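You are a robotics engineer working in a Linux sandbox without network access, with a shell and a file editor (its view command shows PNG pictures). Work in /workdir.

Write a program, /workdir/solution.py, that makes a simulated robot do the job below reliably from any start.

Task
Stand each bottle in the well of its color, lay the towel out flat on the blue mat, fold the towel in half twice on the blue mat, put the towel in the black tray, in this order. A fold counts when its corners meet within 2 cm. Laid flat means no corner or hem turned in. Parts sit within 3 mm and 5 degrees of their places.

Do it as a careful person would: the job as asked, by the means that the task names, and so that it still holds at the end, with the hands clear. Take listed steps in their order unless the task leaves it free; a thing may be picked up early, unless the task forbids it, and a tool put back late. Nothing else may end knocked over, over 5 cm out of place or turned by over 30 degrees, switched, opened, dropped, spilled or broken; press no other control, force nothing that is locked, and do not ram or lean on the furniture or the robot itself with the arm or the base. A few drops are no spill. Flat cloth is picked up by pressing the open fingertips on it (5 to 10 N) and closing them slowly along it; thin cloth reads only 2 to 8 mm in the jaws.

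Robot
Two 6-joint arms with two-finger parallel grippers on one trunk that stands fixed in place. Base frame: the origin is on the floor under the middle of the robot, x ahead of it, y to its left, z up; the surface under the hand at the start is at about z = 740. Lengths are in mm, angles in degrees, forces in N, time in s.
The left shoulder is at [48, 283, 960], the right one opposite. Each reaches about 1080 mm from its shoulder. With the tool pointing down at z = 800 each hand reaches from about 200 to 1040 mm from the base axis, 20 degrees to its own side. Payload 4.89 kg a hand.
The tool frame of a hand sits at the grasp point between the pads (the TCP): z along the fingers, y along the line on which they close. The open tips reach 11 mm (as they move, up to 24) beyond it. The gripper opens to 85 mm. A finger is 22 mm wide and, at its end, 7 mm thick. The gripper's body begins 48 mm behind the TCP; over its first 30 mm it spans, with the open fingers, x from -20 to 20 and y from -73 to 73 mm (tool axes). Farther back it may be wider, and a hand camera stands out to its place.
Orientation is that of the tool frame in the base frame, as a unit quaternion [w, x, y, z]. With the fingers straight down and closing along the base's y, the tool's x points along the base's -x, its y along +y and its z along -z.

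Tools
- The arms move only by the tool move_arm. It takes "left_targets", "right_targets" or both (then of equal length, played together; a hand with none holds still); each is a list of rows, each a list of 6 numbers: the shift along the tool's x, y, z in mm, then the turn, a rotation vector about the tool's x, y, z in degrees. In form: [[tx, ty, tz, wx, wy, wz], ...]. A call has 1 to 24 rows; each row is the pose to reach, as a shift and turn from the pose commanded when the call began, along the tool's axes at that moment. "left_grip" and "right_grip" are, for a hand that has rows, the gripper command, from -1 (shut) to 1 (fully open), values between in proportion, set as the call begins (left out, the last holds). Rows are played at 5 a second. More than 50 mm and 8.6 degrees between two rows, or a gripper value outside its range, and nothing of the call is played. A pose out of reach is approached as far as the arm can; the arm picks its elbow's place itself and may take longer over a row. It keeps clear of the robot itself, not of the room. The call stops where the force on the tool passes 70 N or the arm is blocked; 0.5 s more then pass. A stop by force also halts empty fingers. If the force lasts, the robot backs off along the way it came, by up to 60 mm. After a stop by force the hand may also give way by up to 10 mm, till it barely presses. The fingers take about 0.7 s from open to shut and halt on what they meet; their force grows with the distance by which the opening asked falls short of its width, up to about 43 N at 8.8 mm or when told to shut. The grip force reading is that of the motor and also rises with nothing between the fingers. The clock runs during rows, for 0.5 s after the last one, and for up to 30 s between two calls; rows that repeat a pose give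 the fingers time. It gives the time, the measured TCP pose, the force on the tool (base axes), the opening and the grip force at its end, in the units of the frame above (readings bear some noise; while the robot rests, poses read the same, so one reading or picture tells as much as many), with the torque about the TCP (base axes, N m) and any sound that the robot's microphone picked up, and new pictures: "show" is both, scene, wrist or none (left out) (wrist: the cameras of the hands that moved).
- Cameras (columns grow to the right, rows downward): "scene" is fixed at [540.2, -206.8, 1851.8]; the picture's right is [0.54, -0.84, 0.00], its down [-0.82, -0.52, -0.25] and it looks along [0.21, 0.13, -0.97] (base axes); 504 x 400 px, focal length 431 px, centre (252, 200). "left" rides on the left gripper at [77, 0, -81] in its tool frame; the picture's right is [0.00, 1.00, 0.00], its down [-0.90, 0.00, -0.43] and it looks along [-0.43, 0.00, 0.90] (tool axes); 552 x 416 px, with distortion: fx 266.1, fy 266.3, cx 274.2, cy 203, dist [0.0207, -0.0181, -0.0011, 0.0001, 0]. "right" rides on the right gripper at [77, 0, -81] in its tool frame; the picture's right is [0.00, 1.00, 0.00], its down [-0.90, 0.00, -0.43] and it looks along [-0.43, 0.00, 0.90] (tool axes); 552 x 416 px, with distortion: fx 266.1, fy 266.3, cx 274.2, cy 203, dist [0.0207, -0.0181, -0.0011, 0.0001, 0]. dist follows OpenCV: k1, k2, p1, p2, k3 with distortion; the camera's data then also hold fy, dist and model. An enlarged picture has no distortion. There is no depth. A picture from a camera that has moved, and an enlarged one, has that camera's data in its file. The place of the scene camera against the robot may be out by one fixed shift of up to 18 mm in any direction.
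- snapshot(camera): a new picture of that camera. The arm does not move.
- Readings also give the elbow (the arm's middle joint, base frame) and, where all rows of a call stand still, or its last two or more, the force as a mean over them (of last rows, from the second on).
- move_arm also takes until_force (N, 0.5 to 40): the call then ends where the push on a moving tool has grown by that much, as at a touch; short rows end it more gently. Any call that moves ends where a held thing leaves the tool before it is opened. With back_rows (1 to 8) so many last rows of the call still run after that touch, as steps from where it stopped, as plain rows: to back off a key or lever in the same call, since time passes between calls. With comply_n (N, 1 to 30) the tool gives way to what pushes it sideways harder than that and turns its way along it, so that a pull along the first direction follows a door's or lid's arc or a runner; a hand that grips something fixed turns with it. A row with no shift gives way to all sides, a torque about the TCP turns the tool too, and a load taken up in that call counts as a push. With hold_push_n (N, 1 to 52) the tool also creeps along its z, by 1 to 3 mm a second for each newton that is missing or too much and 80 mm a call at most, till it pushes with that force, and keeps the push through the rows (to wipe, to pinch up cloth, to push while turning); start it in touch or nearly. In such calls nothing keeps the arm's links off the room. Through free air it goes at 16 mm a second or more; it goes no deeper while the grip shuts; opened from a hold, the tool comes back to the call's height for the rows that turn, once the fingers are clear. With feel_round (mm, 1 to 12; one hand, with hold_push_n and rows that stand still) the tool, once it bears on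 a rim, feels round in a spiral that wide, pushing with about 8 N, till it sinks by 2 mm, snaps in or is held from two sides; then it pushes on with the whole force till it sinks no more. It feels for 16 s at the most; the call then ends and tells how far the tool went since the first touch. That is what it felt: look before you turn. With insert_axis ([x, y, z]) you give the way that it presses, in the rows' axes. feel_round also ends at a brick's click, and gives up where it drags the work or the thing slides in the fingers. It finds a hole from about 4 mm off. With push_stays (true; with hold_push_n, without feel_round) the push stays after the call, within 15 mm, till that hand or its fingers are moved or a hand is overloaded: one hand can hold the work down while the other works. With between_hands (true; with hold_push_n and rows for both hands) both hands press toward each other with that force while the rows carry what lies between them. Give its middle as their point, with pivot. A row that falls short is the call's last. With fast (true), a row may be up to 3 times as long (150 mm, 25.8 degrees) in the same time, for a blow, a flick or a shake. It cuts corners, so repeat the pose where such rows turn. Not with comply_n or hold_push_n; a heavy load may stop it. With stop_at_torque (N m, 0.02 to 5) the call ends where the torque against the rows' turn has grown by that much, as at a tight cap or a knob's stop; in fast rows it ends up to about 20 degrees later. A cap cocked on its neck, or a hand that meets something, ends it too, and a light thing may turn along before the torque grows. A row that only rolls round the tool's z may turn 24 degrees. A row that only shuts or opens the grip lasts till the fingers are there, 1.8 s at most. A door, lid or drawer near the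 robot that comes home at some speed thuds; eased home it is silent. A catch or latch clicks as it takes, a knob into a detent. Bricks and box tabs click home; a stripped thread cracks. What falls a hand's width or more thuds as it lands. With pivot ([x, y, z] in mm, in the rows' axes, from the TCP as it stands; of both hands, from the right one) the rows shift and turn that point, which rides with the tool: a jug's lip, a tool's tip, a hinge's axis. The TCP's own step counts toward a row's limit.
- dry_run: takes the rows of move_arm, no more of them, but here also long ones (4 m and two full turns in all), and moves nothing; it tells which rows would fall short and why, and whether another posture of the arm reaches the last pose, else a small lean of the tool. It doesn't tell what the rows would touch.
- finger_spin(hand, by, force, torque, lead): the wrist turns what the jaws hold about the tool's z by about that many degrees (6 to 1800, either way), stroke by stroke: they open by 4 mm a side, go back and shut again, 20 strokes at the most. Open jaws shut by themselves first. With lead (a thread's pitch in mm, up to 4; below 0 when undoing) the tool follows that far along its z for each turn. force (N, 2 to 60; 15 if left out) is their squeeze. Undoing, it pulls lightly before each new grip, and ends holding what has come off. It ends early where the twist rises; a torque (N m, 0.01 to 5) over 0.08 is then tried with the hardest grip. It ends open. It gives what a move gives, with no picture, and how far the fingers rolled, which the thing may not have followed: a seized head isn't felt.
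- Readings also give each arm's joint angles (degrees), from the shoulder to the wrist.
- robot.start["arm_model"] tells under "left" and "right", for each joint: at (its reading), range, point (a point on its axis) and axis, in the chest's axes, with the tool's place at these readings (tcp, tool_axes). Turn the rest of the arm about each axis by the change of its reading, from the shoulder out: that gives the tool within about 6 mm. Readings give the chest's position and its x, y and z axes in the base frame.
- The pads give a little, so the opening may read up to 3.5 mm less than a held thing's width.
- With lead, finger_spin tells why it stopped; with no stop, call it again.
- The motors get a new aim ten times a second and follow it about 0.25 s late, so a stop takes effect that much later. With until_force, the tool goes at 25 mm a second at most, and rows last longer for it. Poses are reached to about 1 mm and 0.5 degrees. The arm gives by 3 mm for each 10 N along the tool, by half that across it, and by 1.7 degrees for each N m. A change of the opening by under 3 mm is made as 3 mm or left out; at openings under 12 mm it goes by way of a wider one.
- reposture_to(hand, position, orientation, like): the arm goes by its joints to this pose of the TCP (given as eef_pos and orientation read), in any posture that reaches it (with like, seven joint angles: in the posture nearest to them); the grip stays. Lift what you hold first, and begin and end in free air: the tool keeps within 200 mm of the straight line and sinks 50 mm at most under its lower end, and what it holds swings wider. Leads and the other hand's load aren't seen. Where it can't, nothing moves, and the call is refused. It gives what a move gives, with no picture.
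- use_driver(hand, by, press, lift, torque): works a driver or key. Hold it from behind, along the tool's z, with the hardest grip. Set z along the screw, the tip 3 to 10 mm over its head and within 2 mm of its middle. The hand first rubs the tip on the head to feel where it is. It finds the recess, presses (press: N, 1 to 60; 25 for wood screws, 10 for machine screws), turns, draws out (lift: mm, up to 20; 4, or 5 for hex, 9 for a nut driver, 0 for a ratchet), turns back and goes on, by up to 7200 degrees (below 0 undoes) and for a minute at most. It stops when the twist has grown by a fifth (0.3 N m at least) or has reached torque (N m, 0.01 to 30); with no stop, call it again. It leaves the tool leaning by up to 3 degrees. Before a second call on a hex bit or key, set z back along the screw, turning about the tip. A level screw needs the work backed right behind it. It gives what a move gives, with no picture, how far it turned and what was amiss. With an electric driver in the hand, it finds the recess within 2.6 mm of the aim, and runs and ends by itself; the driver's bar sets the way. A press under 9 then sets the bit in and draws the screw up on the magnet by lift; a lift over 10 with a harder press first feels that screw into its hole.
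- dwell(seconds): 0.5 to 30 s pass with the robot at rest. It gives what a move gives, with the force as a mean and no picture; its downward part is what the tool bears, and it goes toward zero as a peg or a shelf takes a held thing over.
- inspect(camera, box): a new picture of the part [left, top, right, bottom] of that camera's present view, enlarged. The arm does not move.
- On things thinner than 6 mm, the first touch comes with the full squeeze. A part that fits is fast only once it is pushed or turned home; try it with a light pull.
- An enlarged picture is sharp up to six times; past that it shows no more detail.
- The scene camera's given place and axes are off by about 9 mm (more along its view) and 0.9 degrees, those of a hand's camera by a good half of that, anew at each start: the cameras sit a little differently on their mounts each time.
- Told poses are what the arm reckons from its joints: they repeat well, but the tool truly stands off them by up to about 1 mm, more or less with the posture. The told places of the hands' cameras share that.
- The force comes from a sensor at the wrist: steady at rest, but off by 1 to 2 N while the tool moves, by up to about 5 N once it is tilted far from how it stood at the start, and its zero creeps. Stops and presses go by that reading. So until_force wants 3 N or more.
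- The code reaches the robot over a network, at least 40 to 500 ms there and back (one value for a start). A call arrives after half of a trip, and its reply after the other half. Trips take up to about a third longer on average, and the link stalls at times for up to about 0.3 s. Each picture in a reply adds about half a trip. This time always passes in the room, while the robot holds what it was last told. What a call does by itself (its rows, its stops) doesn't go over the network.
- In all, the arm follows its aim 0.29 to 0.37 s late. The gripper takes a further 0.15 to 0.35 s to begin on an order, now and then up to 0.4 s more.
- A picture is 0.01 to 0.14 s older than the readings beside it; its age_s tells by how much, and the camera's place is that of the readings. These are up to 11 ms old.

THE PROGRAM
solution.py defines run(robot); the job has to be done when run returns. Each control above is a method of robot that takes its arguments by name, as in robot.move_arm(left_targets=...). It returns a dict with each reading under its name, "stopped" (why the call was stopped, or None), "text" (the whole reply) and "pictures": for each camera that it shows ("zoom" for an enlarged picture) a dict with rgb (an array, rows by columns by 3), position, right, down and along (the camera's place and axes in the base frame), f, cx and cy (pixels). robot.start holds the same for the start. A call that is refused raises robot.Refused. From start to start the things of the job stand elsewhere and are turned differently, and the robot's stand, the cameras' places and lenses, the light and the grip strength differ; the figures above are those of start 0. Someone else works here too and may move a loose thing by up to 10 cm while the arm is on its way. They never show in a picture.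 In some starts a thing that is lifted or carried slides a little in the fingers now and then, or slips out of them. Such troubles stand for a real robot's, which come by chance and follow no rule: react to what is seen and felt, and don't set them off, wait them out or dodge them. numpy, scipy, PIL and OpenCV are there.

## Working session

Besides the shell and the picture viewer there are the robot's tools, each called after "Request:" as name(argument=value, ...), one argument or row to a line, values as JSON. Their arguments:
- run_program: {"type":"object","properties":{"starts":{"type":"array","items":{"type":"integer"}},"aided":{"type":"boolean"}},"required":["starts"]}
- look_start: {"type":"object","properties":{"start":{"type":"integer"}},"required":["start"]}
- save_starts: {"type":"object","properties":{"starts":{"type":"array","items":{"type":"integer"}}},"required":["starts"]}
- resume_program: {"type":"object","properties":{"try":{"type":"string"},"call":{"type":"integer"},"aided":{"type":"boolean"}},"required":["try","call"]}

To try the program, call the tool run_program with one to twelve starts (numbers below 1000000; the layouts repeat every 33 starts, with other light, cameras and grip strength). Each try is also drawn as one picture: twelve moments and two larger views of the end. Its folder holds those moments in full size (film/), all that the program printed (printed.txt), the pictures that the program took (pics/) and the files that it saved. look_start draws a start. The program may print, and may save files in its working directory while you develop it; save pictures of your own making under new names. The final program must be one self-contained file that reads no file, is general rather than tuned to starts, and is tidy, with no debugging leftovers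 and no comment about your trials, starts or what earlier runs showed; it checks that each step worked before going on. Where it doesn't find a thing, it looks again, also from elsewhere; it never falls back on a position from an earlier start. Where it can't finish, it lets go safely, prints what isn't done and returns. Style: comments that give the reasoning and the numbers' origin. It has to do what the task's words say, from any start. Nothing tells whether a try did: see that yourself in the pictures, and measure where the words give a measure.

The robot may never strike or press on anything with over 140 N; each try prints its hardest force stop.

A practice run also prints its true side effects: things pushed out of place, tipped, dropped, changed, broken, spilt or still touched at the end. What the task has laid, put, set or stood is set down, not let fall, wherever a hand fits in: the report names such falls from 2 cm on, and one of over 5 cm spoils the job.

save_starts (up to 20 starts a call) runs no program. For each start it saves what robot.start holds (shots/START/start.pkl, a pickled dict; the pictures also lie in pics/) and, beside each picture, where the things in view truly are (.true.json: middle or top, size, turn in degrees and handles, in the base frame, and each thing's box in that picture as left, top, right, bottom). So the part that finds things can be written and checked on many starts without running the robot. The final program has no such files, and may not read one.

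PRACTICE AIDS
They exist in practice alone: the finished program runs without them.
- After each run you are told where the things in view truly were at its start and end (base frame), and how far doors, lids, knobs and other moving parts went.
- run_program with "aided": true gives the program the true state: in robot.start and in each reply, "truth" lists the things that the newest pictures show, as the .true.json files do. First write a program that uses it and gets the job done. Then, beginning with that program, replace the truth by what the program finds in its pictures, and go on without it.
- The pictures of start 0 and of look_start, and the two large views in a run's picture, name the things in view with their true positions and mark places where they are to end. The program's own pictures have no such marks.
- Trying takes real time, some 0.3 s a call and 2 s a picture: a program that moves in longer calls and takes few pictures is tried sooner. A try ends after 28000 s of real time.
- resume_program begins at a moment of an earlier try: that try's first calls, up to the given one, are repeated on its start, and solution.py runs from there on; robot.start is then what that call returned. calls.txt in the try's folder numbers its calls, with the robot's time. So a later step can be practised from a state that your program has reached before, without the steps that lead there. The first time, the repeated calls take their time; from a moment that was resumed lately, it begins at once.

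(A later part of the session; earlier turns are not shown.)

```bash
cd /workdir/dev; cat parts/00_head.py parts/10_vision.py
```

```text
import itertools
from typing import NamedTuple

import cv2
import numpy as np
from scipy.optimize import least_squares
from scipy.spatial.transform import Rotation
# ---------------------------------------------------------------- geometry

UP = np.array([0.0, 0.0, 1.0])
TABLE_Z = 740.0     # given with the task; every contact is still made by feel
MAT_Z = 742.0       # the mat is 2 mm thick
CADDY_Z = 776.0     # the caddy is a block 36 mm high


def unit(v):
    v = np.asarray(v, float)
    return v / np.maximum(np.linalg.norm(v, axis=-1, keepdims=True), 1e-9)


def dist(a, b):
    return float(np.linalg.norm(np.subtract(a, b)))


def polar(degrees):
    a = np.radians(degrees)
    return np.stack([np.cos(a), np.sin(a)], -1)


def heading(v):
    return float(np.degrees(np.arctan2(v[1], v[0])))


def wrap(degrees, period=360.0):
    return (degrees + period / 2) % period - period / 2


def left_of(v):
    v = np.asarray(v, float)
    return np.stack([-v[..., 1], v[..., 0]], -1)


def cross(a, b):
    return (left_of(a) * b).sum(-1)


def at_height(xy, z):
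    xy = np.asarray(xy, float)[..., :2]
    return np.concatenate([xy, np.broadcast_to(z, xy.shape[:-1])[..., None]], -1)


def turned(xy, degrees):
    """Points of the plane turned about the origin (both arguments broadcast)."""
    d = polar(degrees)
    xy = np.asarray(xy, float)
    return xy[..., :1] * d + xy[..., 1:2] * left_of(d)


def placed(xy, pose):
    """Points given in the frame of a thing that lies at pose (x, y, turn)."""
    return np.asarray(pose[:2]) + turned(xy, pose[2])


def local(xy, pose):
    return turned(np.asarray(xy, float)[..., :2] - np.asarray(pose[:2]), -pose[2])


def rotation(rotvec_degrees):
    return Rotation.from_rotvec(rotvec_degrees, degrees=True).as_matrix()


def rotvec(matrix):
    return Rotation.from_matrix(matrix).as_rotvec(degrees=True)


def grid(*axes):
    """All combinations of the given values, one to a row."""
    return np.stack(np.meshgrid(*axes, indexing="ij"), -1).reshape(-1, len(axes))


def around(reach, step):
    n = int(round(reach / step))
    return np.arange(-n, n + 1) * float(step)


# ---------------------------------------------------------------- pictures

UNSEEN, OTHER, TABLE, MAT, DARK, WHITE, RED, ORANGE, YELLOW, GREEN, BLUE, PURPLE = range(12)
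COLOR_NAMES = {WHITE: "white", YELLOW: "yellow", ORANGE: "orange", RED: "red",
               PURPLE: "purple", BLUE: "blue", GREEN: "green"}

# Hue (degrees), saturation and value of each class, measured in pictures that were
# balanced so that the green table reads TABLE_RGB. Later rows overrule earlier ones.
TABLE_RGB = np.array([96.0, 132.0, 96.0])
COLOR_RANGES = [
    (WHITE, (0, 360), (0.00, 0.24), (0.38, 9)),
    (TABLE, (88, 165), (0.17, 0.47), (0.20, 9)),
    (MAT, (195, 240), (0.32, 0.66), (0.20, 9)),
    (RED, (340, 360), (0.52, 1), (0.22, 9)),
    (RED, (0, 11), (0.52, 1), (0.22, 9)),
    (ORANGE, (11, 37), (0.62, 1), (0.38, 9)),
    (YELLOW, (39, 78), (0.55, 1), (0.33, 9)),
    (ORANGE, (11, 42), (0.50, 1), (0.66, 9)),     # overexposed
    (YELLOW, (48, 85), (0.44, 1), (0.66, 9)),     # overexposed
    (GREEN, (95, 165), (0.47, 1), (0.18, 9)),
    (BLUE, (212, 248), (0.66, 1), (0.20, 9)),
    (PURPLE, (252, 305), (0.40, 1), (0.18, 9)),
    (DARK, (0, 360), (0.00, 0.40), (0.00, 0.30)),
    (DARK, (0, 360), (0.00, 1), (0.00, 0.16)),
]


def disc(diameter):
    n = 2 * int(diameter / 2) + 1
    return cv2.getStructuringElement(cv2.MORPH_ELLIPSE, (n, n))


class View:
    """A picture and its camera. `fix` is the measured error of the camera's mount: a shift
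    (mm) and a turn (degrees) in the camera's own axes."""

    def __init__(self, camera, picture, fix, last_gain=None):
        self.camera = camera
        self.told_position = np.array(picture["position"], float)
        told = np.array([picture["right"], picture["down"], picture["along"]], float).T
        self.told_axes = Rotation.from_matrix(told).as_matrix()
        self.focal = np.array([picture["f"], picture.get("fy", picture["f"])], float)
        self.centre = np.array([picture["cx"], picture["cy"]], float) - 0.5
        self.lens = np.array(picture.get("dist", np.zeros(5)), float)
        self.set_fix(fix)
        rgb = np.ascontiguousarray(picture["rgb"][..., :3], np.uint8)
        self.gain = self._balance(rgb, last_gain)
        self.rgb = (rgb * self.gain).astype(np.float32)
        self.burnt = (rgb[..., 0] > 248) & (rgb.min(-1) > 150)      # too bright to tell its color
        self.hsv = cv2.cvtColor(cv2.GaussianBlur(self.rgb, (0, 0), 0.8) / 255, cv2.COLOR_RGB2HSV)
        self.labels = np.full(rgb.shape[:2], OTHER, np.uint8)
        for label, *ranges in COLOR_RANGES:
            low, high = np.array(ranges, float).T
            self.labels[cv2.inRange(self.hsv, low, high) > 0] = label
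        # The gloss along the blue bottle's back has the color of the mat.
        between = cv2.morphologyEx((self.labels == BLUE).astype(np.uint8), cv2.MORPH_CLOSE, disc(19))
        self.labels[(between > 0) & (self.labels == MAT)] = BLUE

    @staticmethod
    def _balance(rgb, last_gain):
        """Gains that undo the light and the camera's cast; the last ones if too little table shows."""
        green = cv2.inRange(cv2.cvtColor(rgb, cv2.COLOR_RGB2HSV), (38, 40, 40), (88, 120, 255)) > 0
        if green.mean() > 0.1:
            return TABLE_RGB / np.median(rgb[green], 0)
        return np.ones(3) if last_gain is None else last_gain

    def set_fix(self, fix):
        self.position = self.told_position + self.told_axes @ fix[:3]
        self.axes = self.told_axes @ rotation(fix[3:])

    def project(self, points):
        d = (np.asarray(points, float) - self.position) @ self.axes
        n = np.clip(d[..., :2] / np.maximum(d[..., 2:], 1e-3), -1.8, 1.8)
        if self.lens.any():
            k1, k2, p1, p2, k3 = self.lens
            x, y = n[..., 0], n[..., 1]
            r2 = np.minimum(x * x + y * y, 2.2)     # the polynomial only holds within the picture
            radial = 1 + r2 * (k1 + r2 * (k2 + r2 * k3))
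            n = np.stack([x * radial + 2 * p1 * x * y + p2 * (r2 + 2 * x * x),
                          y * radial + p1 * (r2 + 2 * y * y) + 2 * p2 * x * y], -1)
        return n * self.focal + self.centre

    def own_rays(self, points):
        """Directions to the points in the camera's axes: what the pixels say, whatever the fix."""
        return (np.asarray(points, float) - self.position) @ self.axes

    def on_plane(self, own_rays, z):
        rays = own_rays @ self.axes.T
        return self.position + rays * ((z - self.position[2]) / rays[..., 2])[..., None]

    def _look_up(self, image, points, outside):
        u, v = np.moveaxis(np.rint(self.project(points)).astype(int), -1, 0)
        rows, columns = image.shape
        inside = (u >= 0) & (u < columns) & (v >= 0) & (v < rows)
        return np.where(inside, image[v.clip(0, rows - 1), u.clip(0, columns - 1)], outside)

    def label_at(self, points):
        return self._look_up(self.labels, points, UNSEEN)

    def burnt_at(self, points):
        return self._look_up(self.burnt, points, False)

    def color_at(self, points):
        """Colors at a two-dimensional array of points."""
        pixels = self.project(points).astype(np.float32)
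        return cv2.remap(self.rgb, pixels[..., 0], pixels[..., 1], cv2.INTER_LINEAR,
                         borderMode=cv2.BORDER_REPLICATE)

    def pixel_size(self, point):
        return dist(point, self.position) / self.focal[0]

    def find_edges(self, points, normals, inner, reach):
        """Looks along each normal, `reach` mm to both sides, for the step from the class `inner`
        to something else. Returns the steps' offsets (mm) and which of them are clear."""
        steps = np.linspace(-reach, reach, 41)
        line = points[:, None] + normals[:, None] * steps[:, None]
        colors = self.color_at(line)
        start, change = colors[:, :4].mean(1), colors[:, -4:].mean(1) - colors[:, :4].mean(1)
        contrast = np.linalg.norm(change, axis=1)
        share = np.einsum("nkc,nc->nk", colors - start[:, None], change) / np.maximum(contrast, 1)[:, None] ** 2
        # The area under a sharpened step gives its place to a fraction of a pixel.
        offsets = reach * (1 - 2 * np.clip(2.5 * share - 0.75, 0, 1).mean(1))
        first, last = self.label_at(line[:, 2]), self.label_at(line[:, -3])
        clear = (first == inner) & (last != UNSEEN) & (last != inner) & (contrast > 15)
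        return offsets, clear & (np.abs(offsets) < 0.75 * reach), last


# ---------------------------------------------------------------- flat things: mat, caddy, tray

class Pattern:
    """A flat thing as seen from above: spots of known color to search by, and edges (point,
    outward normal, class inside, class outside or UNSEEN for any) to measure by."""

    def __init__(self, z, period, spots, edges):
        self.z, self.period = z, period
        self.spots, self.spot_labels = (np.array(column) for column in zip(*spots))
        self.edges, self.normals, self.inner, self.outer = (np.array(column) for column in zip(*edges))

    def scores(self, view, poses):
        points = poses[:, None, :2] + turned(self.spots, poses[:, 2:3])
        return (view.label_at(at_height(points, self.z)) == self.spot_labels).mean(1)

    def search(self, view, centres, turns):
        """The best pose, coarse to fine, and the share of the spots that agree with it."""
        poses = np.array([[*c, t] for c in centres for t in turns])
        scores = np.concatenate([self.scores(view, part) for part in np.array_split(poses, len(poses) // 4000 + 1)])
        found = []
        for pose in poses[np.argsort(-scores)[:10]]:
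            for reach in (12.0, 4.0):
                near = pose + grid(*[around(reach, reach / 3)] * 3)
                scores = self.scores(view, near)
                pose = near[scores >= scores.max() - 1e-9].mean(0)
            found.append((pose, scores.max()))
        return max(found, key=lambda f: f[1])

    def misfit(self, view, pose, sighting):
        """Distances (mm) of the edge points in a sighting from the edges at this pose."""
        index, rays = sighting
        seen = local(view.on_plane(rays, self.z), pose)
        return ((seen - self.edges[index]) * self.normals[index]).sum(1)

    def measure(self, view, pose):
        """Refines a pose by the edges. Returns it with the sighting of the edge points."""
        size = view.pixel_size(at_height(pose, self.z))
        for reach in (max(8.0, 5 * size), max(4.0, 4 * size), max(3.0, 3.5 * size)):
            points = at_height(placed(self.edges, pose), self.z)
            normals = at_height(turned(self.normals, pose[2]), 0.0)
            offsets, clear, beyond = view.find_edges(points, normals, self.inner, reach)
            index = np.flatnonzero(clear & ((self.outer == UNSEEN) | (beyond == self.outer)))
            sighting = index, view.own_rays((points + normals * offsets[:, None])[index])
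            if len(index) < 12:
                break
            start = pose    # a slight pull to the start keeps a thing put where few edges show
            pose = least_squares(lambda p: np.r_[self.misfit(view, p, sighting), 0.02 * (p - start)],
                                 start, loss="soft_l1", f_scale=size / 2).x
        return pose, sighting


def rectangle_pattern(z, size, label, corner):
    """A plain rectangle on the table whose corners are rounded over `corner` mm."""
    half = np.array(size) / 2
    spots = [(p, label) for p in grid(*[np.linspace(-0.6, 0.6, 3)] * 2) * half]
    edges = []
    for normal in polar([0, 90, 180, 270]):
        out, length = abs(normal @ half), abs(left_of(normal) @ half) - corner
        for s in np.linspace(-length, length, 6):
            point = normal * out + left_of(normal) * s
            spots += [(point - normal * 11, label), (point + normal * 11, TABLE)]
        for s in np.linspace(-length, length, 30):
            edges.append((normal * out + left_of(normal) * s, normal, label, TABLE))
    return Pattern(z, 180, spots, edges)


# The color wheel, measured in pictures: six sectors in this order anticlockwise, out to a
# radius of 77 mm, round a white disc of 30 mm; the wells are 35 mm wide.
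SECTORS = (ORANGE, RED, PURPLE, BLUE, GREEN, YELLOW)
WHEEL_RADIUS, DISC_RADIUS, RING_RADIUS = 77.0, 30.0, 55.0
CADDY_SIZE = np.array([170.0, 156.0])
WELL_FLOOR_Z = 748.0    # by feel: the wells are 28 mm deep
WELLS = {WHITE: np.zeros(2), **{color: RING_RADIUS * polar(60 * k) for k, color in enumerate(SECTORS)}}


def wheel_pattern():
    spots, edges = [], []
    for k, color in enumerate(SECTORS):
        for side in (-1, 1):
            spots.append((24 * polar(60 * k + 15 * side), WHITE))
            spots += [(r * polar(60 * k + a * side), color) for r, a in ((38, 21), (52, 24), (68, 24), (71, 16))]
        for a in 60 * k + np.arange(-25, 26, 5):
            edges.append((DISC_RADIUS * polar(a), polar(a), WHITE, color))
            if abs(a - 60 * k) > 5:     # in the middle of a sector the well comes too near the rim
                edges.append((WHEEL_RADIUS * polar(a), polar(a), color, UNSEEN))
        for r in np.arange(36, 73, 3):
            edges.append((r * polar(60 * k + 30), polar(60 * k + 120), color, SECTORS[(k + 1) % 6]))
    return Pattern(CADDY_Z, 360, spots, edges)


MAT_SIZE, TRAY_SIZE = (380.0, 450.0), (194.0, 244.0)    # measured, mm
TRAY_FLOOR_Z, TRAY_RIM_Z = 744.0, 764.0
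PATTERNS = {"mat": rectangle_pattern(MAT_Z, MAT_SIZE, MAT, 15),
            # A slanted view shows the tray's near wall too: its outline fits best at half height.
            "tray": rectangle_pattern((TABLE_Z + TRAY_RIM_Z) / 2, np.add(TRAY_SIZE, 7), DARK, 30),
            "caddy": wheel_pattern()}

# How far a camera's mount may be off, from the robot's data sheet (mm and degrees per axis).
MOUNT_ERROR = {"left": np.repeat([4.0, 0.5], 3), "right": np.repeat([4.0, 0.5], 3),
               "scene": np.repeat([15.0, 1.0], 3)}


def fit_cameras(sightings, poses):
    """Finds the cameras' fixes and the things' poses that make all sightings (view, name of
    the thing, edge points) agree. Returns both, and each sighting's median misfit in pixels."""
    cameras, names = list(MOUNT_ERROR), list(poses)
    spread = np.concatenate([MOUNT_ERROR[camera] for camera in cameras])

    def split(x):
        return (dict(zip(cameras, x[:len(spread)].reshape(-1, 6))),
                dict(zip(names, x[len(spread):].reshape(-1, 3))))

    def misfits(x):
        fixes, where = split(x)
        parts = []
        for view, name, sighting in sightings:
            view.set_fix(fixes[view.camera])
            pattern = PATTERNS[name]
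            size = view.pixel_size(at_height(where[name], pattern.z))
            parts.append(pattern.misfit(view, where[name], sighting) / size)
        return parts

    def residuals(x):
        return np.concatenate(misfits(x) + [x[:len(spread)] / spread])

    x = np.concatenate([np.zeros(len(spread))] + [poses[name] for name in names])
    x = least_squares(residuals, x).x
    x = least_squares(residuals, x, loss="soft_l1", f_scale=0.5).x
    return (*split(x), [np.median(np.abs(part)) if len(part) else 0.0 for part in misfits(x)])
```

```bash
cd /workdir/dev; cat parts/20_motion.py parts/05_dev.py
```

```text
# ---------------------------------------------------------------- arms

HANDS = ("left", "right")
SIDE = {"left": 1.0, "right": -1.0}
FINGERS_DOWN = np.diag([-1.0, 1.0, -1.0])
CAMERA_IN_TOOL = np.array([77.0, 0.0, -81.0])
OPEN = 85.0
FINGER_HALF = 11.0


class Pose(NamedTuple):
    point: np.ndarray
    axes: np.ndarray

    def shifted(self, by):
        return Pose(self.point + by, self.axes)

    def raised_to(self, z):
        return Pose(at_height(self.point, z), self.axes)

    def backed(self, by):
        return self.shifted(-by * self.axes[:, 2])

    @property
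    def tip(self):
        """Where the fingers end when they are shut."""
        return self.point + tip_reach(0) * self.axes[:, 2]

    @staticmethod
    def with_tip(tip, axes):
        return Pose(tip, axes).backed(tip_reach(0))


def tip_reach(width):
    """How far the fingers end beyond the TCP at this opening, found by touching the mat."""
    return float(np.interp(width, [0, 30, 45, 60, OPEN], [25, 24, 22.5, 19.4, 11]))


def tool_axes(yaw, tilt=0.0, toward=None):
    """Fingers down with the camera on the side opposite to the heading `yaw`, then leaned so
    that the tips point `tilt` degrees toward the heading `toward` (by default `yaw`)."""
    axis = at_height(-left_of(polar(yaw if toward is None else toward)), 0.0)
    return rotation(axis * tilt) @ rotation(UP * yaw) @ FINGERS_DOWN


def turn_between(a, b):
    """Rotation vector (degrees) of the shortest turn from direction a to direction b."""
    axis = np.cross(a, b)
    return unit(axis) * np.degrees(np.arctan2(np.linalg.norm(axis), np.dot(a, b)))


class Arm:
    """Reach of one arm in its working posture (elbow up), from the robot's own arm model."""

    def __init__(self, hand, start):
        model = start["arm_model"][hand]
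        joints, axes = np.array(model["point"], float), np.array(model["axis"], float)
        self.base = np.array(start["chest position"], float) + joints[0]
        self.sideways = (joints[5] - joints[0]) @ axes[1]       # of the wrist from the arm's plane
        self.stretch = sum(np.linalg.norm(np.cross(joints[b] - joints[a], axes[1])) for a, b in ((1, 3), (3, 4)))
        self.wrist = abs((joints[6] - joints[5]) @ axes[5])
        self.hand = abs((model["tcp"] - joints[5]) @ axes[6])

    def posture(self, pose):
        """Heading of the arm's plane, length of the stretched part, and the last two joints."""
        z = pose.axes[:, 2]
        centre = pose.point - self.hand * z - self.base
        radius = max(np.hypot(*centre[:2]), abs(self.sideways) + 1)
        plane = heading(centre) - np.degrees(np.arcsin(self.sideways / radius))
        across = at_height(left_of(polar(plane)), 0.0)
        link = unit(np.cross(z, across))
        length = np.linalg.norm(centre - across * self.sideways - link * self.wrist)
        roll = np.degrees(np.arctan2(pose.axes[:, 1] @ link, -pose.axes[:, 0] @ link))
        return plane, length, np.degrees(np.arccos(z @ across)), roll

    def reaches(self, pose, spare=12.0):
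        """With `spare` mm left in the elbow, clear of the wrist's dead points and the roll's stops."""
        _, length, bend, roll = self.posture(pose)
        return 260 < length < self.stretch - spare and 22 < bend < 158 and abs(roll) < 165

    def nearest(self, pose):
        """The pose, drawn in toward the shoulder as far as it takes to reach it."""
        inward = at_height(unit((self.base - pose.point)[:2]), 0.0)
        return pose.shifted(inward * max(0.0, 1.1 * (self.posture(pose)[1] - self.stretch + 25)))

    def leaning(self, tip, yaw, toward=None):
        """The pose with the shut fingers' tips at this point, leaned away from the shoulder (or
        `toward` a heading) as little as it takes to reach it: 45 degrees add 140 mm at the table
        and 220 mm high above it."""
        for tilt in range(0, 65, 5):
            pose = Pose.with_tip(tip, tool_axes(yaw, tilt, heading(tip - self.base) if toward is None else toward))
            if self.posture(pose)[1] < self.stretch - 25:
                break
        return self.nearest(pose)

    def coordinates(self, pose):
        """Point, lean and yaw. The yaw is counted so that a straight blend of two such
        vectors never takes the roll joint across its stop."""
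        lean = turn_between(-UP, pose.axes[:, 2])
        yaw = heading(-(rotation(-lean) @ pose.axes)[:, 0])
        plane, _, _, roll = self.posture(pose)
        near = plane - roll
        return np.r_[pose.point, lean, near + wrap(yaw - near)]

    @staticmethod
    def pose(coordinates):
        return Pose(coordinates[:3], rotation(coordinates[3:6]) @ tool_axes(coordinates[6]))


class Body:
    """The robot: moves in the base frame, and pictures with the cameras' measured fixes."""

    def __init__(self, robot):
        self.robot = robot
        self.state = robot.start
        self.arms = {hand: Arm(hand, robot.start) for hand in HANDS}
        self.fixes = {camera: np.zeros(6) for camera in MOUNT_ERROR}
        self.gains = {}

    def pose(self, hand):
        w, x, y, z = self.state[hand + "_orientation"]
        return Pose(np.array(self.state[hand + "_eef_pos"], float), Rotation.from_quat([x, y, z, w]).as_matrix())

    def width(self, hand):
        return self.state[hand + "_width"]

    def force(self, hand):
        return np.array(self.state[hand + "_force"], float)

    def _rows(self, paths, step, turn):
        """Cuts the paths (lists of poses, equally long) into rows of at most `step` mm and `turn` degrees."""
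        knots = {hand: np.array([self.arms[hand].coordinates(p) for p in [self.pose(hand), *path]])
                 for hand, path in paths.items()}
        counts = 1
        for k in knots.values():
            change = np.diff(k, axis=0)
            angle = np.linalg.norm(change[:, 3:6], axis=1) + np.abs(change[:, 6])
            need = np.maximum(np.linalg.norm(change[:, :3], axis=1) / step, angle / turn)
            counts = np.maximum(counts, np.ceil(need - 1e-6).astype(int))
        times = np.concatenate([i + np.arange(1, n + 1) / n for i, n in enumerate(counts)])
        if len(times) > 2:      # ease into the end, so that the arm does not swing past it
            times = np.r_[times[:-1], times[-1] - 0.3 * (times[-1] - times[-2]), times[-1]]
        return {hand: [Arm.pose(np.array([np.interp(t, np.arange(len(k)), c) for c in k.T])) for t in times]
                for hand, k in knots.items()}

    def move(self, paths, step=45.0, turn=8.0, rest=0, widths=None, show=None, **options):
        """Moves each hand to its pose, or through its list of poses, and waits `rest` rows.
        Returns why the robot stopped early, or None."""
        paths = {hand: [path] if isinstance(path, Pose) else list(path) for hand, path in paths.items()}
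        rows = {hand: r + r[-1:] * rest for hand, r in self._rows(paths, step, turn).items()}
        for hand, width in (widths or {}).items():
            options[hand + "_grip"] = float(np.clip(2 * width / OPEN - 1, -1, 1))
        origin = {hand: self.pose(hand) for hand in rows}
        total = len(next(iter(rows.values())))
        for first in range(0, total, 24):
            call = dict(options)
            for hand, (point, axes) in origin.items():
                part = rows[hand][first:first + 24]
                call[hand + "_targets"] = [[*map(float, (p.point - point) @ axes), *map(float, rotvec(axes.T @ p.axes))]
                                           for p in part]
                origin[hand] = part[-1]
            if show and first + 24 >= total:
                call["show"] = show
            self.state = self.robot.move_arm(**call)
            log_state(self, {h: r[-1].point for h, r in rows.items()}, options)  #DEV
            if self.state["stopped"]:
                return self.state["stopped"]
            if "hold_push_n" not in options and any(dist(self.pose(h).point, origin[h].point) > 12 for h in rows):
                return "out of reach"
        return None

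    def stay(self, hands, rows=1, **options):
        """Rows that stand still: to open or shut the fingers, or to press."""
        return self.move({hand: self.pose(hand) for hand in hands}, rest=rows - 1, **options)

    def settle(self, hand, pose, within=0.7):
        """Makes up for the millimetre or so by which a move falls beside its aim."""
        for _ in range(2):
            if dist(self.pose(hand).point, pose.point) > within:
                self.move({hand: pose}, rest=1)

    def view(self, camera):
        """The picture that came with the last move, or else a new one."""
        picture = (self.state.get("pictures") or {}).get(camera)
        if picture is None:
            picture = self.robot.snapshot(camera=camera)["pictures"][camera]
        return self._view(camera, picture)

    def _view(self, camera, picture):
        view = View(camera, picture, self.fixes[camera], self.gains.get(camera))
        self.gains[camera] = view.gain
        keep_view(view, picture, self)  #DEV
        return view

    def close_up(self, whole, points):
        """An enlarged picture of the part of the view `whole` in which these points lie."""
        pixels = whole.project(points).reshape(-1, 2)
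        size = np.array(whole.labels.shape[::-1], float)
        half = size / 2 * np.clip((np.ptp(pixels, axis=0) / size).max(), 1 / 6, 1)
        middle = np.clip((pixels.min(0) + pixels.max(0)) / 2, half, size - half)
        box = [int(round(c)) for c in (*(middle - half), *(middle + half))]
        return self._view(whole.camera, self.robot.inspect(camera=whole.camera, box=box)["pictures"]["zoom"])


def hand_points(width):
    """Points on the outside of a hand (tool frame): fingers, their links, body and camera."""
    parts = [grid([-11, 0, 11], side * (width / 2 + np.array([0, thick])), [z])
             for side in (-1, 1) for z, thick in ((22, 7), (10, 9), (-2, 11), (-14, 14))]
    parts += [grid([-15, 0, 15], side * (width / 2 + np.linspace(0, thick, 4)), [z])
              for side in (-1, 1) for z, thick in ((-24, 20), (-36, 28))]
    parts.append(grid([-20, 0, 20], np.linspace(-68, 68, 12), [-48, -63, -78]))
    parts.append(grid(np.linspace(-38, 38, 7), np.linspace(-38, 38, 7), [-80, -110, -140]))
    parts.append(CAMERA_IN_TOOL + grid([-24, -12, 0, 12, 24], [-24, -12, 0, 12, 24], [-30, -10, 10]))
    return np.concatenate(parts).astype(float)
import time as _time, pickle as _pickle
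_T0 = _time.time()
_NV = [0]
LOGFILE = "log.txt"
np.set_printoptions(precision=1, suppress=True, linewidth=220)


def log(*a):
    if LOGFILE is None:
        print(*a)
        return
    with open(LOGFILE, "a") as f:
        print(*a, file=f)


_CALLS = [0]


def log_state(b, aims, options):
    r = b.state
    extra = [l for l in r["text"].split("\n") if not l.startswith(("clock", "left", "right", "chest"))]
    log(f"  [#{_CALLS[0]} {r['clock']:.1f}s/{_time.time() - _T0:.0f}]",
        *[f"{h[0].upper()}{np.array(r[h + '_eef_pos'])} e{np.array(r[h + '_eef_pos']) - aims[h]} F{np.array(r[h + '_force'])} w{r[h + '_width']}"
          + (f" T{100 * np.array(r[h + '_ft_torque']) @ b.pose(h).axes} lev{np.degrees(b.pose(h).axes[2, 1]):.2f}" if "hold_push_n" in options else "") for h in aims],
        {k: (round(v, 2) if isinstance(v, float) else v) for k, v in options.items()} or "", [e[:90] for e in extra] or r["stopped"] or "")


class DevStop(BaseException):
    pass


LIMIT = [1e9]


def keep_view(view, picture, b):
    _NV[0] += 1
    view.number = _NV[0]
    if _time.time() - _T0 > LIMIT[0]:
        raise DevStop()
    log(f"  view {_NV[0]} {view.camera}")
    with open(f"v{_NV[0]:03d}.pkl", "wb") as f:
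        _pickle.dump(dict(camera=view.camera, picture=picture, fix=b.fixes[view.camera], gain=view.gain,
                          state={**{k: v for k, v in b.state.items() if k != "pictures"}, "truth": _TRUTH[0]}), f)


def truth(b, name):
    for t in _TRUTH[0] or []:
        if name in t["name"]:
            return t.get("own_corners") or (t.get("centre") or t.get("top"), t.get("yaw"), t.get("tilt"))
    return ''


_TRUTH = [None]


class Spy:
    def __init__(self, robot):
        self._r, self.start, self.Refused = robot, robot.start, robot.Refused

    def __getattr__(self, name):
        def call(**k):
            _CALLS[0] += 1
            r = getattr(self._r, name)(**k)
            if r.get("truth"):
                _TRUTH[0] = r["truth"]
            return r
        return call


def tlog(note, *more):
    for t in _TRUTH[0] or []:
        if t["name"] == "towel":
            c = np.array(t["own_corners"])
            d = np.linalg.norm(c[:, None] - c[None], axis=2)
            return log(f"T #{_CALLS[0]} {note}", c.astype(int).tolist(), t["lies_open"], t["top_z"], "d01 %.0f d23 %.0f d03 %.0f d12 %.0f max %.0f" % (d[0, 1], d[2, 3], d[0, 3], d[1, 2], d.max()), *more)
    log(f"T #{_CALLS[0]} {note} no truth", *more)


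def peek(body, note):
    if _TRUTH[0] is not None:
        body.robot.snapshot(camera="scene")
        tlog(note)


def dump_bench(bench):
    _pickle.dump(dict(fixes=bench.body.fixes, poses=bench.poses, near_edge=bench.near_edge, bottles={c: tuple(b) for c, b in bench.bottles.items()},
                      arm_model=bench.body.robot.start["arm_model"]), open("bench.pkl", "wb"))


MAX_STEPS = [14]


def STEP_HOOK(job):
    MAX_STEPS[0] -= 1
    if MAX_STEPS[0] < 0:
        raise DevStop()


def noted(outline):
    if outline:
        tlog("look", f"v{outline.view.number} area {outline.area / TOWEL_SIZE.prod():.3f} open {outline.open_share():.2f}", *outline.box(), outline.extents().min(0), outline.extents().max(0), [(*c.point.round().astype(int).tolist(), round(c.score, 1)) for c in outline.corners])


SHOTS = [False]


def shot(body, note):
    if SHOTS[0]:
        for hand in SHOTS[0]:
            body._view(hand, body.robot.snapshot(camera=hand)["pictures"][hand])
        tlog(note)
```

```bash
cd /workdir/dev; cat parts/35_cloth_vision.py parts/60_cloth.py
```

```text
# ---------------------------------------------------------------- seeing the towel

TOWEL_SIZE = np.array([296.0, 396.0])   # measured lying flat; the stripes run the long way
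LAYER = 1.2                             # thickness of the cloth, by feel
TOWEL_RGB = (212.0, 200.0, 170.0)
STRIPE_INSET = 15.0                     # the outer stripes run 11.5 and 18.5 mm from the long hems


def is_beige(rgb):
    """The towel's ground: its red is 1.06 of its green and 1.25 of its blue. The arms are greyer."""
    red, green, blue = np.moveaxis(rgb, -1, 0)
    return (red > 0.96 * green) & (red < 1.2 * green) & (red > 1.13 * blue) & (red < 1.55 * blue) & (red > 70)


def is_pale(rgb):
    """The mat's and the table's red is 0.7 of their green: this limit lies half way to the
    towel's, and so marks a blurred hem in its middle."""
    return (rgb[..., 0] > 0.93 * rgb[..., 1]) & (rgb[..., 0] > 48)


class Corner(NamedTuple):
    point: np.ndarray
    inward: np.ndarray      # halves its angle
    hem: np.ndarray         # along the side that has a stripe beside it: the long hem
    angle: float
    score: float            # 1 if it looks like one of the towel's own corners, 0 if not at all

    @property
    def across(self):
        """Square to the long hem, into the cloth."""
        return left_of(self.hem) * np.sign(cross(self.hem, self.inward))

    @property
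    def short_hem(self):
        return 2 * (self.inward @ self.hem) * self.inward - self.hem


class Outline:
    """The towel as one view shows it from above, on a grid of millimetres from `low` to `high`.
    `allowed` tells where it can lie: the floor, the caddy and the card are beige too."""

    def __init__(self, view, low, high, allowed, z):
        self.view, self.low, self.z, self.allowed = view, np.floor(low), z, allowed
        xy = np.stack(np.meshgrid(*[np.arange(a, b) for a, b in zip(self.low, high)]), -1)
        colors = view.color_at(at_height(xy, z))
        colors[view.burnt_at(at_height(xy, z))] = TOWEL_RGB
        usable = allowed(xy) & (view.label_at(at_height(xy, z)) != UNSEEN)
        sure = cv2.morphologyEx((is_beige(colors) & usable).astype(np.uint8), cv2.MORPH_OPEN, disc(3))
        self.beige = is_pale(colors) & usable & (cv2.dilate(sure, disc(13)) > 0)
        # The stripes are as blue as the mat and 6 mm wide: closing the gaps takes them in.
        count, parts = cv2.connectedComponents(cv2.morphologyEx(self.beige.astype(np.uint8), cv2.MORPH_CLOSE, disc(13)))
        # What else is pale on the table has no stripes.
        sizes = np.minimum(np.bincount(parts[sure > 0], minlength=count),
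                           30 * np.bincount(parts[colors[..., 2] > colors[..., 0]], minlength=count))
        sizes[0] = 0
        self.points, self.corners, self.area = np.zeros((0, 2)), [], 0.0
        if sizes.max() > 1000:
            contour = max(cv2.findContours((parts == sizes.argmax()).astype(np.uint8), cv2.RETR_EXTERNAL,
                                           cv2.CHAIN_APPROX_NONE)[0], key=len)
            self._trace(contour[:, 0].astype(float) + self.low)

    def _trace(self, points):
        """Spaces the outline's points evenly, anticlockwise, and finds its corners."""
        points = sum(np.roll(points, k, 0) for k in range(-2, 3)) / 5
        signed = cross(points, np.roll(points, -1, 0)).sum() / 2
        points = points if signed > 0 else points[::-1]
        lengths = np.r_[0, np.cumsum(np.linalg.norm(np.diff(points, axis=0), axis=1))]
        points = np.stack([np.interp(np.arange(lengths[-1]), lengths, c) for c in points.T], 1)
        self.normals = -left_of(unit(np.roll(points, -4, 0) - np.roll(points, 4, 0)))
        self.points, self.area = points + 0.5 * self.normals, abs(signed) + len(points) / 2
        self.centre = (points.min(0) + points.max(0)) / 2
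        ahead, behind = unit(np.roll(points, -24, 0) - points), unit(np.roll(points, 24, 0) - points)
        angles = np.degrees(np.arctan2(cross(ahead, behind), (ahead * behind).sum(1))) % 360
        sharpest = np.min([np.roll(angles, k) for k in range(-22, 23)], 0)
        self.corners = [self._corner(i) for i in np.flatnonzero((angles == sharpest) & (angles < 140))]

    def _corner(self, index):
        tip = self.points[index]
        sides = [self.points.take(index + way * np.arange(5, 36), 0, mode="wrap") for way in (1, -1)]
        a, b = (unit(side[-12:].mean(0) - side[:12].mean(0)) for side in sides)
        angle = np.degrees(np.arctan2(cross(a, b), a @ b)) % 360
        if not 30 < angle < 150:
            return Corner(tip, unit(sides[0][-1] + sides[1][-1] - 2 * tip), a, angle, 0.0)
        meeting = sides[0].mean(0) + a * cross(sides[1].mean(0) - sides[0].mean(0), b) / cross(a, b)
        blunt = dist(meeting, tip)
        score, hem, _ = max((self._striped(meeting, a, b), a, 0), (self._striped(meeting, b, a), b, 1), key=lambda s: s[0])
        score *= np.interp(abs(angle - 90), [15, 45], [1, 0.3]) * np.interp(blunt, [5, 14], [1, 0.3])
        return Corner(meeting if blunt < 6 else tip, unit(a + b), hem, angle, float(score))

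    def _beige_share(self, points):
        u, v = np.rint(points - self.low).astype(int).T
        return self.beige[v.clip(0, len(self.beige) - 1), u.clip(0, self.beige.shape[1] - 1)].mean()

    def _striped(self, corner, hem, other):
        """How well the cloth shows a stripe at its proper distance from this side of a corner."""
        def beige(insets):
            spots = grid(np.arange(7, 42, 2), insets)
            return self._beige_share(corner + other * (spots[:, 1:] / abs(cross(hem, other))) + hem * spots[:, :1])

        return max(beige([inset - 7]) * (1 - beige([inset])) * beige([inset + 9, inset + 18])
                   for inset in STRIPE_INSET + around(5, 1))

    def stripe_runs_on(self, corner):
        """How much of a corner's stripe still shows 110 to 190 mm on, from 0 to 1."""
        steps = np.arange(110, 190, 2.0)[:, None]
        lines = [corner.point + corner.across * (STRIPE_INSET + shift) + steps * turned(corner.hem, turn)
                 for shift, turn in grid(around(8, 2), around(10, 1))]
        return max((1 - self._beige_share(line)) * self._beige_share(line + 12 * corner.across)
                   * self._beige_share(line - 8 * corner.across) for line in lines)

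    def shade_at(self, corner, hem, across):
        """Least brightness of the plain strip outside the stripe near a corner, as a share of that
        farther along. A flap that lies on top shades it by a sixth; the weave alone by a twentieth."""
        def line(shift, turn, steps):
            return corner + across * shift + steps[:, None] * turned(hem, turn)

        shift, turn = min(grid(np.arange(8, 32), around(8, 1)), key=lambda stripe: sum(
            self._beige_share(line(stripe[0] + side, stripe[1], np.arange(10, 50))) for side in (-2, 0, 2)))
        strip = sum(self.view.color_at(at_height(line(shift - side, turn, np.arange(12, 60)), self.z)).sum(-1)
                    for side in (6, 7, 8))
        return strip[:22].min() / np.median(strip[20:])

    def __bool__(self):
        return bool(self.area > 2500)

    def open_share(self):
        """Share of the outline that borders on the bare table or mat, or runs along the table's edge,
        and is not cut short by something in the way."""
        beyond = [self.points + self.normals * out for out in (5, 12)]
        labels = [self.view.label_at(at_height(points, self.z)) for points in beyond]
        return float((np.isin(labels, (TABLE, MAT)).any(0) | (~self.allowed(beyond[0]) & (self.normals[:, 0] < -0.7))).mean())

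    def extreme(self, direction):
        return self.points[np.argmax(self.points @ direction)]

    def corner_near(self, point, within):
        near = [corner for corner in self.corners if dist(corner.point, point) < within]
        return min(near, key=lambda corner: dist(corner.point, point) - 15 * corner.score, default=None)

    def covers(self, point):
        return bool(self) and cv2.pointPolygonTest(self.points.astype(np.float32), tuple(map(float, point)), True) > -5

    def box(self):
        """The smallest rectangle round it: pose (x, y, turn within 45 degrees) and size."""
        turn = wrap(cv2.minAreaRect(self.points.astype(np.float32))[2], 90)
        points = turned(self.points, -turn)
        return np.r_[turned((points.min(0) + points.max(0)) / 2, turn), turn], np.ptp(points, axis=0)

    def extents(self):
        """Its extents along the two sides of that rectangle (columns), at 13 stations (rows)."""
        pose, size = self.box()
        points = local(self.points, pose)
        return np.array([[np.ptp(points[np.abs(points[:, 1 - k] - share * size[1 - k]) < 4, k]) for k in (0, 1)]
                         for share in np.linspace(-0.4, 0.4, 13)])

    def four_corners(self):
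        """Near right, far right, far left, near left; those that are blunt score nothing."""
        found = []
        for outward in polar(self.box()[0][2] + np.array([-135, -45, 45, 135])):
            tip = self.extreme(outward)
            found.append(self.corner_near(tip, 12) or Corner(tip, -outward, left_of(outward), 180.0, 0.0))
        return found

    def box_corners(self):
        """Those of the rectangle round it, in the same order."""
        pose, size = self.box()
        return placed(np.array([[-1, -1], [1, -1], [1, 1], [-1, 1]]) * size / 2, pose)

    def side_at(self, point, outward, half_length=10.0):
        """Where the outline crosses the ray from `point` in the direction `outward`."""
        offsets = self.points - point
        near = (np.abs(cross(outward, offsets)) < half_length) & (self.normals @ outward > 0.3) & (offsets @ outward > 0)
        return point + outward * np.median(offsets[near] @ outward) if near.any() else None
# ---------------------------------------------------------------- handling cloth

class Spoiled(Exception):
    """The towel is not as the next move needs it: it has to be put down and looked at anew."""


def tip_pose(xy, z, yaw, tilt, width):
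    """The hand with the middle of its fingertips over `xy` and their lowest edges at height z.
    It leans about the line on which the fingers close, so that both touch."""
    axes = tool_axes(yaw, tilt)
    return Pose(at_height(xy, z + FINGER_HALF * abs(axes[2, 0])) - tip_reach(width) * axes[:, 2], axes)


# Cloth buckles readily along its threads but badly on the bias. So a corner is pinched square to a
# hem: FLAP is left between that hem and the outer finger, END between the other and their middle.
PINCH, FLAP, END = 48.0, 9.0, 14.0
DEEP = FLAP + PINCH / 2
NEAR, ASIDE = -170.0, 12.0      # place of the flat towel's near hem from the mat's middle: away from the caddy


def edge_pose(xy, z, inward, tilt, width):
    """The same with the tips leaned `inward` and their lowest edges on `xy`."""
    return tip_pose(xy + inward * FINGER_HALF * np.cos(np.radians(tilt)), z, heading(inward), tilt, width)


class Cloth:
    """Looking at the towel, and what the hands can do to it."""

    PUSH = 8.0     # the task advises 5 to 10 N for pinching up cloth

    def __init__(self, bench):
        self.bench, self.body = bench, bench.body
        self.holding = set()
        self.misses = 0     # looks in a row that found no towel

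    @property
    def mat(self):
        return self.bench.poses["mat"][:2]

    # ---- looking

    def allowed(self, xy):
        bench = self.bench
        on_table = (xy[..., 0] > bench.near_edge + 4) & (xy[..., 0] < self.mat[0] + MAT_SIZE[0] / 2 + 25)
        return (on_table | bench.inside("tray", TRAY_SIZE, xy, 40)) & ~bench.inside("caddy", CADDY_SIZE, xy, 15)

    def outline(self, view, about=None, margin=60.0, z=MAT_Z + 2 * LAYER):
        """The towel in a view: near the points `about`, or anywhere on the table."""
        if about is None:
            about = self.mat + [[-200, -600], [220, 650]]
        about = np.reshape(about, (-1, 2))
        return Outline(view, about.min(0) - margin, about.max(0) + margin, self.allowed, z)

    def look(self):
        """The whole towel, from the scene camera, or from a hand where that does not show it all."""
        self.bench.park([hand for hand in HANDS if hand not in self.holding], rest=1)
        whole = self.body.view("scene")
        rough = self.outline(whole)
        about = rough.points if rough else self.mat + [[-200, -250], [200, 550]]
        frame = grid(*np.stack([about.min(0) - 40, about.max(0) + 40], 1))
        best = self.outline(self.body.close_up(whole, at_height(frame, MAT_Z)), about)
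        if not self.holding and not (best and best.open_share() > 0.9 and best.centre[1] < self.mat[1] + 250):
            best = self.look_closer(best)
        self.misses = 0 if best else self.misses + 1
        if not best:
            raise (Spoiled if self.misses < 3 else GiveUp)("the towel was not found")
        noted(best)  #DEV
        return best

    def look_closer(self, best):
        for spot in ([best.centre] if best else []) + [self.mat + [0, y] for y in (0, 380, -380)]:
            hand = "left" if spot[1] > self.mat[1] - 100 else "right"
            self.bench.park([other for other in HANDS if other != hand])
            outline = self.outline(self.bench.look_from({hand: (spot[0] + 10, spot[1], 1060, 0)})[hand])
            if outline and (outline.open_share() > 0.9 or not best or outline.area > best.area):
                best = outline
            if best and best.open_share() > 0.8:
                break
        return best

    def corner_seen(self, hand, corner, within):
        """A corner as the hand's camera shows it now, or None."""
        outline = self.outline(self.body.view(hand), corner.point + 30 * corner.inward, 100)
        near = [c for c in outline.corners if dist(c.point, corner.point) < within and c.inward @ corner.inward > 0.7]
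        seen = min(near, key=lambda c: dist(c.point, corner.point) - 20 * c.score, default=None)
        log("near look", hand, corner.point, corner.score, "->", seen and (seen.point, round(seen.angle), round(seen.score, 2)))  #DEV
        return seen

    def confirm(self, hand, points):
        """Makes sure, just before the fingers go to it, that the outline still runs through these points."""
        outline = self.outline(self.body.view(hand), points, 100)
        gaps = [np.linalg.norm(outline.points - point, axis=1).min() if outline else np.inf for point in points]
        log("confirm", np.array(gaps))  #DEV
        if max(gaps) > 18:
            raise Spoiled("the towel has been moved")

    def overhangs(self, outline):
        return np.sum(outline.points[:, 0] < self.bench.near_edge + 12) > 150

    # ---- planning

    def fits(self, hand, pose, width):
        """Gap round the hand at this pose; negative if it cannot come down there."""
        arm = self.body.arms[hand]
        if not (arm.reaches(pose) and arm.reaches(pose.backed(70))):
            return -1.0
        return self.bench.clearance(pose.point + hand_points(width) @ pose.axes.T)

    def best_touch(self, hand, options, width):
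        """The best pose for pressing the fingertips on the cloth, and its option; None if there is
        none. An option is a spot, a yaw, a cost, and the turn that the roll joint must have left."""
        best, best_cost = None, np.inf
        for option, tilt in itertools.product(options, (0, 12, -12, 24, -24, 36, -36)):
            xy, yaw, cost, turn = option[:4]
            pose = tip_pose(xy, float(self.bench.surface_z(xy)) + LAYER, yaw, tilt, width)
            room = self.fits(hand, pose, width) if cost + abs(tilt) < best_cost else -1.0
            if room > 5:
                roll = self.body.arms[hand].posture(pose)[3]
                total = cost + abs(tilt) + 4 * max(0, 20 - room) + 4 * max(0, abs(roll - turn) - 130) + abs(roll) / 20
                if total < best_cost:
                    best, best_cost = (pose, option), total
        return best

    def touch_pose(self, hand, xy, width):
        """A pose for pressing on this spot at any yaw, or None."""
        best = self.best_touch(hand, [(xy, yaw, 0, 0) for yaw in range(-150, 180, 30)], width)
        return best and best[0]

    # ---- doing

    def approach(self, poses, width, look=True, above=70):
        """Brings the fingers above these poses, from where the cameras show what they will meet."""
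        if self.bench.travel({hand: pose.backed(above) for hand, pose in poses.items()}, height=920.0,
                             widths=dict.fromkeys(poses, width), rest=1, show="wrist" if look else None):
            raise Spoiled("the hand did not get to the towel")

    def press(self, hands, push):
        """Lets the fingertips creep down till they all press with about this force."""
        for _ in range(5):
            self.body.stay(hands, rows=4, hold_push_n=push)
            if all(-self.body.force(hand) @ self.body.pose(hand).axes[:, 2] > 0.7 * push for hand in hands):
                return
        raise Spoiled("the fingers found nothing to press on")

    def touch(self, poses, push):
        """Comes down along the fingers, which leaves the cloth where it is, and presses."""
        if self.body.move({hand: [pose.backed(by) for by in (55, 15, 2)] for hand, pose in poses.items()}, step=20, rest=1):
            raise Spoiled("the hand was stopped on its way down")
        self.press(list(poses), push)

    def pinch(self, poses, width, lag=0):
        """Closes the pressing fingers bit by bit: they go no deeper while they shut, yet their
        tips move out by up to 6 mm, and the push has to follow. The left hand may `lag` some bits behind."""
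        self.touch(poses, self.PUSH)
        self.holding |= set(poses)
        bits = int(np.ceil(width / 14))
        for bit in range(1, bits + lag + 1):
            left = {hand: bits - bit + lag * (hand == "left") for hand in poses}
            self.body.stay(list(poses), hold_push_n=self.PUSH,
                           widths={hand: width * np.clip(n / bits, 0, 1) for hand, n in left.items()})
        self.check_hold("the fingers closed on nothing")

    def check_hold(self, otherwise, least=0.7):
        """A pinch of cloth reads 1.2 mm or more; empty fingers read none."""
        if min(self.body.width(hand) for hand in self.holding) < least:
            raise Spoiled(otherwise)

    def carry(self, paths, **options):
        """Moves with the towel in hand, and makes sure that it is still there."""
        stopped = self.body.move(paths, **options)
        if stopped and "until_force" not in options:
            raise Spoiled(stopped)
        self.check_hold("the towel slipped from the fingers")
        return stopped

    def span(self):
        return dist(*(self.body.pose(hand).tip for hand in HANDS))

    def pull_taut(self, apart):
        """Draws the hands toward these poses till the towel pulls. Returns their distance, less the
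        8 mm that they run on while the stop takes effect."""
        taut = self.carry(apart, step=4, until_force=3.5)
        log("span", self.span() - 8, taut)  #DEV
        if not taut:
            raise Spoiled("the towel never came taut")
        return self.span() - 8

    def let_go(self, hands, width=45.0):
        self.body.stay(hands, rows=2, widths=dict.fromkeys(hands, width))
        self.withdraw(hands)

    def release(self, hands, outward, width, then=()):
        """Lets go of an edge that has been laid down. The hands move `outward` as they open, so
        that the inner fingers stay put and don't rub the top layer. They may `then` go on through
        stations (way outward, height) to tip over what they held."""
        held = {hand: self.body.pose(hand) for hand in hands}
        self.body.move({hand: pose.shifted(at_height((width / 2 - 8) * outward, 3.0)) for hand, pose in held.items()},
                       step=6, rest=2, widths=dict.fromkeys(hands, width))
        peek(self.body, "opened")  #DEV
        if then:
            self.body.move({hand: [self.body.arms[hand].nearest(pose.shifted(at_height(-way * outward, MAT_Z + z - pose.tip[2]))) for way, z in then]
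                            for hand, pose in held.items()}, step=8)
        self.withdraw(hands)

    def withdraw(self, hands, **options):
        self.holding -= set(hands)
        self.body.move({hand: [self.body.pose(hand).backed(by) for by in (30, 70)] for hand in hands}, step=20, **options)

    def wipe(self, strokes):
        """Presses the fingertips on the cloth and drags it along: hand -> (pose, shift).
        Fingers that catch are stopped, and go on after they have eased off."""
        self.touch({hand: pose for hand, (pose, _) in strokes.items()}, self.PUSH)
        goals = {hand: self.body.pose(hand).shifted(at_height(shift, 0.0)) for hand, (_, shift) in strokes.items()}
        for _ in range(5):
            if not self.body.move({hand: goal.raised_to(self.body.pose(hand).point[2]) for hand, goal in goals.items()},
                                  step=7, rest=1, hold_push_n=self.PUSH, until_force=25.0):
                break
            self.press(list(strokes), self.PUSH)
        self.body.move({hand: self.body.pose(hand).shifted(15 * UP) for hand in strokes}, step=10)

    def shifted_tips(self, shift):
        """The holding hands with their fingertips shifted alike, leaned anew where reach wants it."""
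        poses = {hand: self.body.pose(hand).shifted(shift) for hand in HANDS if hand in self.holding}
        for hand, pose in poses.items():
            arm = self.body.arms[hand]
            if not arm.reaches(pose, spare=25):
                poses[hand] = arm.leaning(pose.tip, arm.coordinates(self.body.pose(hand))[6])
        return poses

    def put_down(self, on_mat=False):
        """Lets down whatever the hands may still hold, and frees them. The opening does not
        prove a hand empty, so none opens before it is down."""
        hands = [hand for hand in HANDS if hand in self.holding]
        if not hands:
            return
        tips = np.array([self.body.pose(hand).tip for hand in hands])
        middle, below = tips.mean(0), at_height(tips, MAT_Z + 20)
        if on_mat or middle[2] > MAT_Z + 150 or self.bench.clearance(below) < 45 or below[:, 0].min() < self.bench.near_edge + 30:
            self.bench.park([hand for hand in HANDS if hand not in hands])
            high = max(middle[2], 1000.0 if len(hands) == 2 else 1150.0)    # from one hand it hangs longer
            way = [at_height(middle, high), at_height(self.mat + [40, 100], high), at_height(self.mat + [-90, 100], MAT_Z + 20)]
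        else:
            way = [at_height(middle, min(middle[2], MAT_Z + 20))]
        for point in way:       # one call each, as a call ends where the towel leaves a hand
            for _ in range(2):
                now = np.mean([self.body.pose(hand).tip for hand in hands], axis=0)
                if dist(now, point) > 8:
                    self.body.move(self.shifted_tips(point - now), step=30)
        self.let_go(hands)
```

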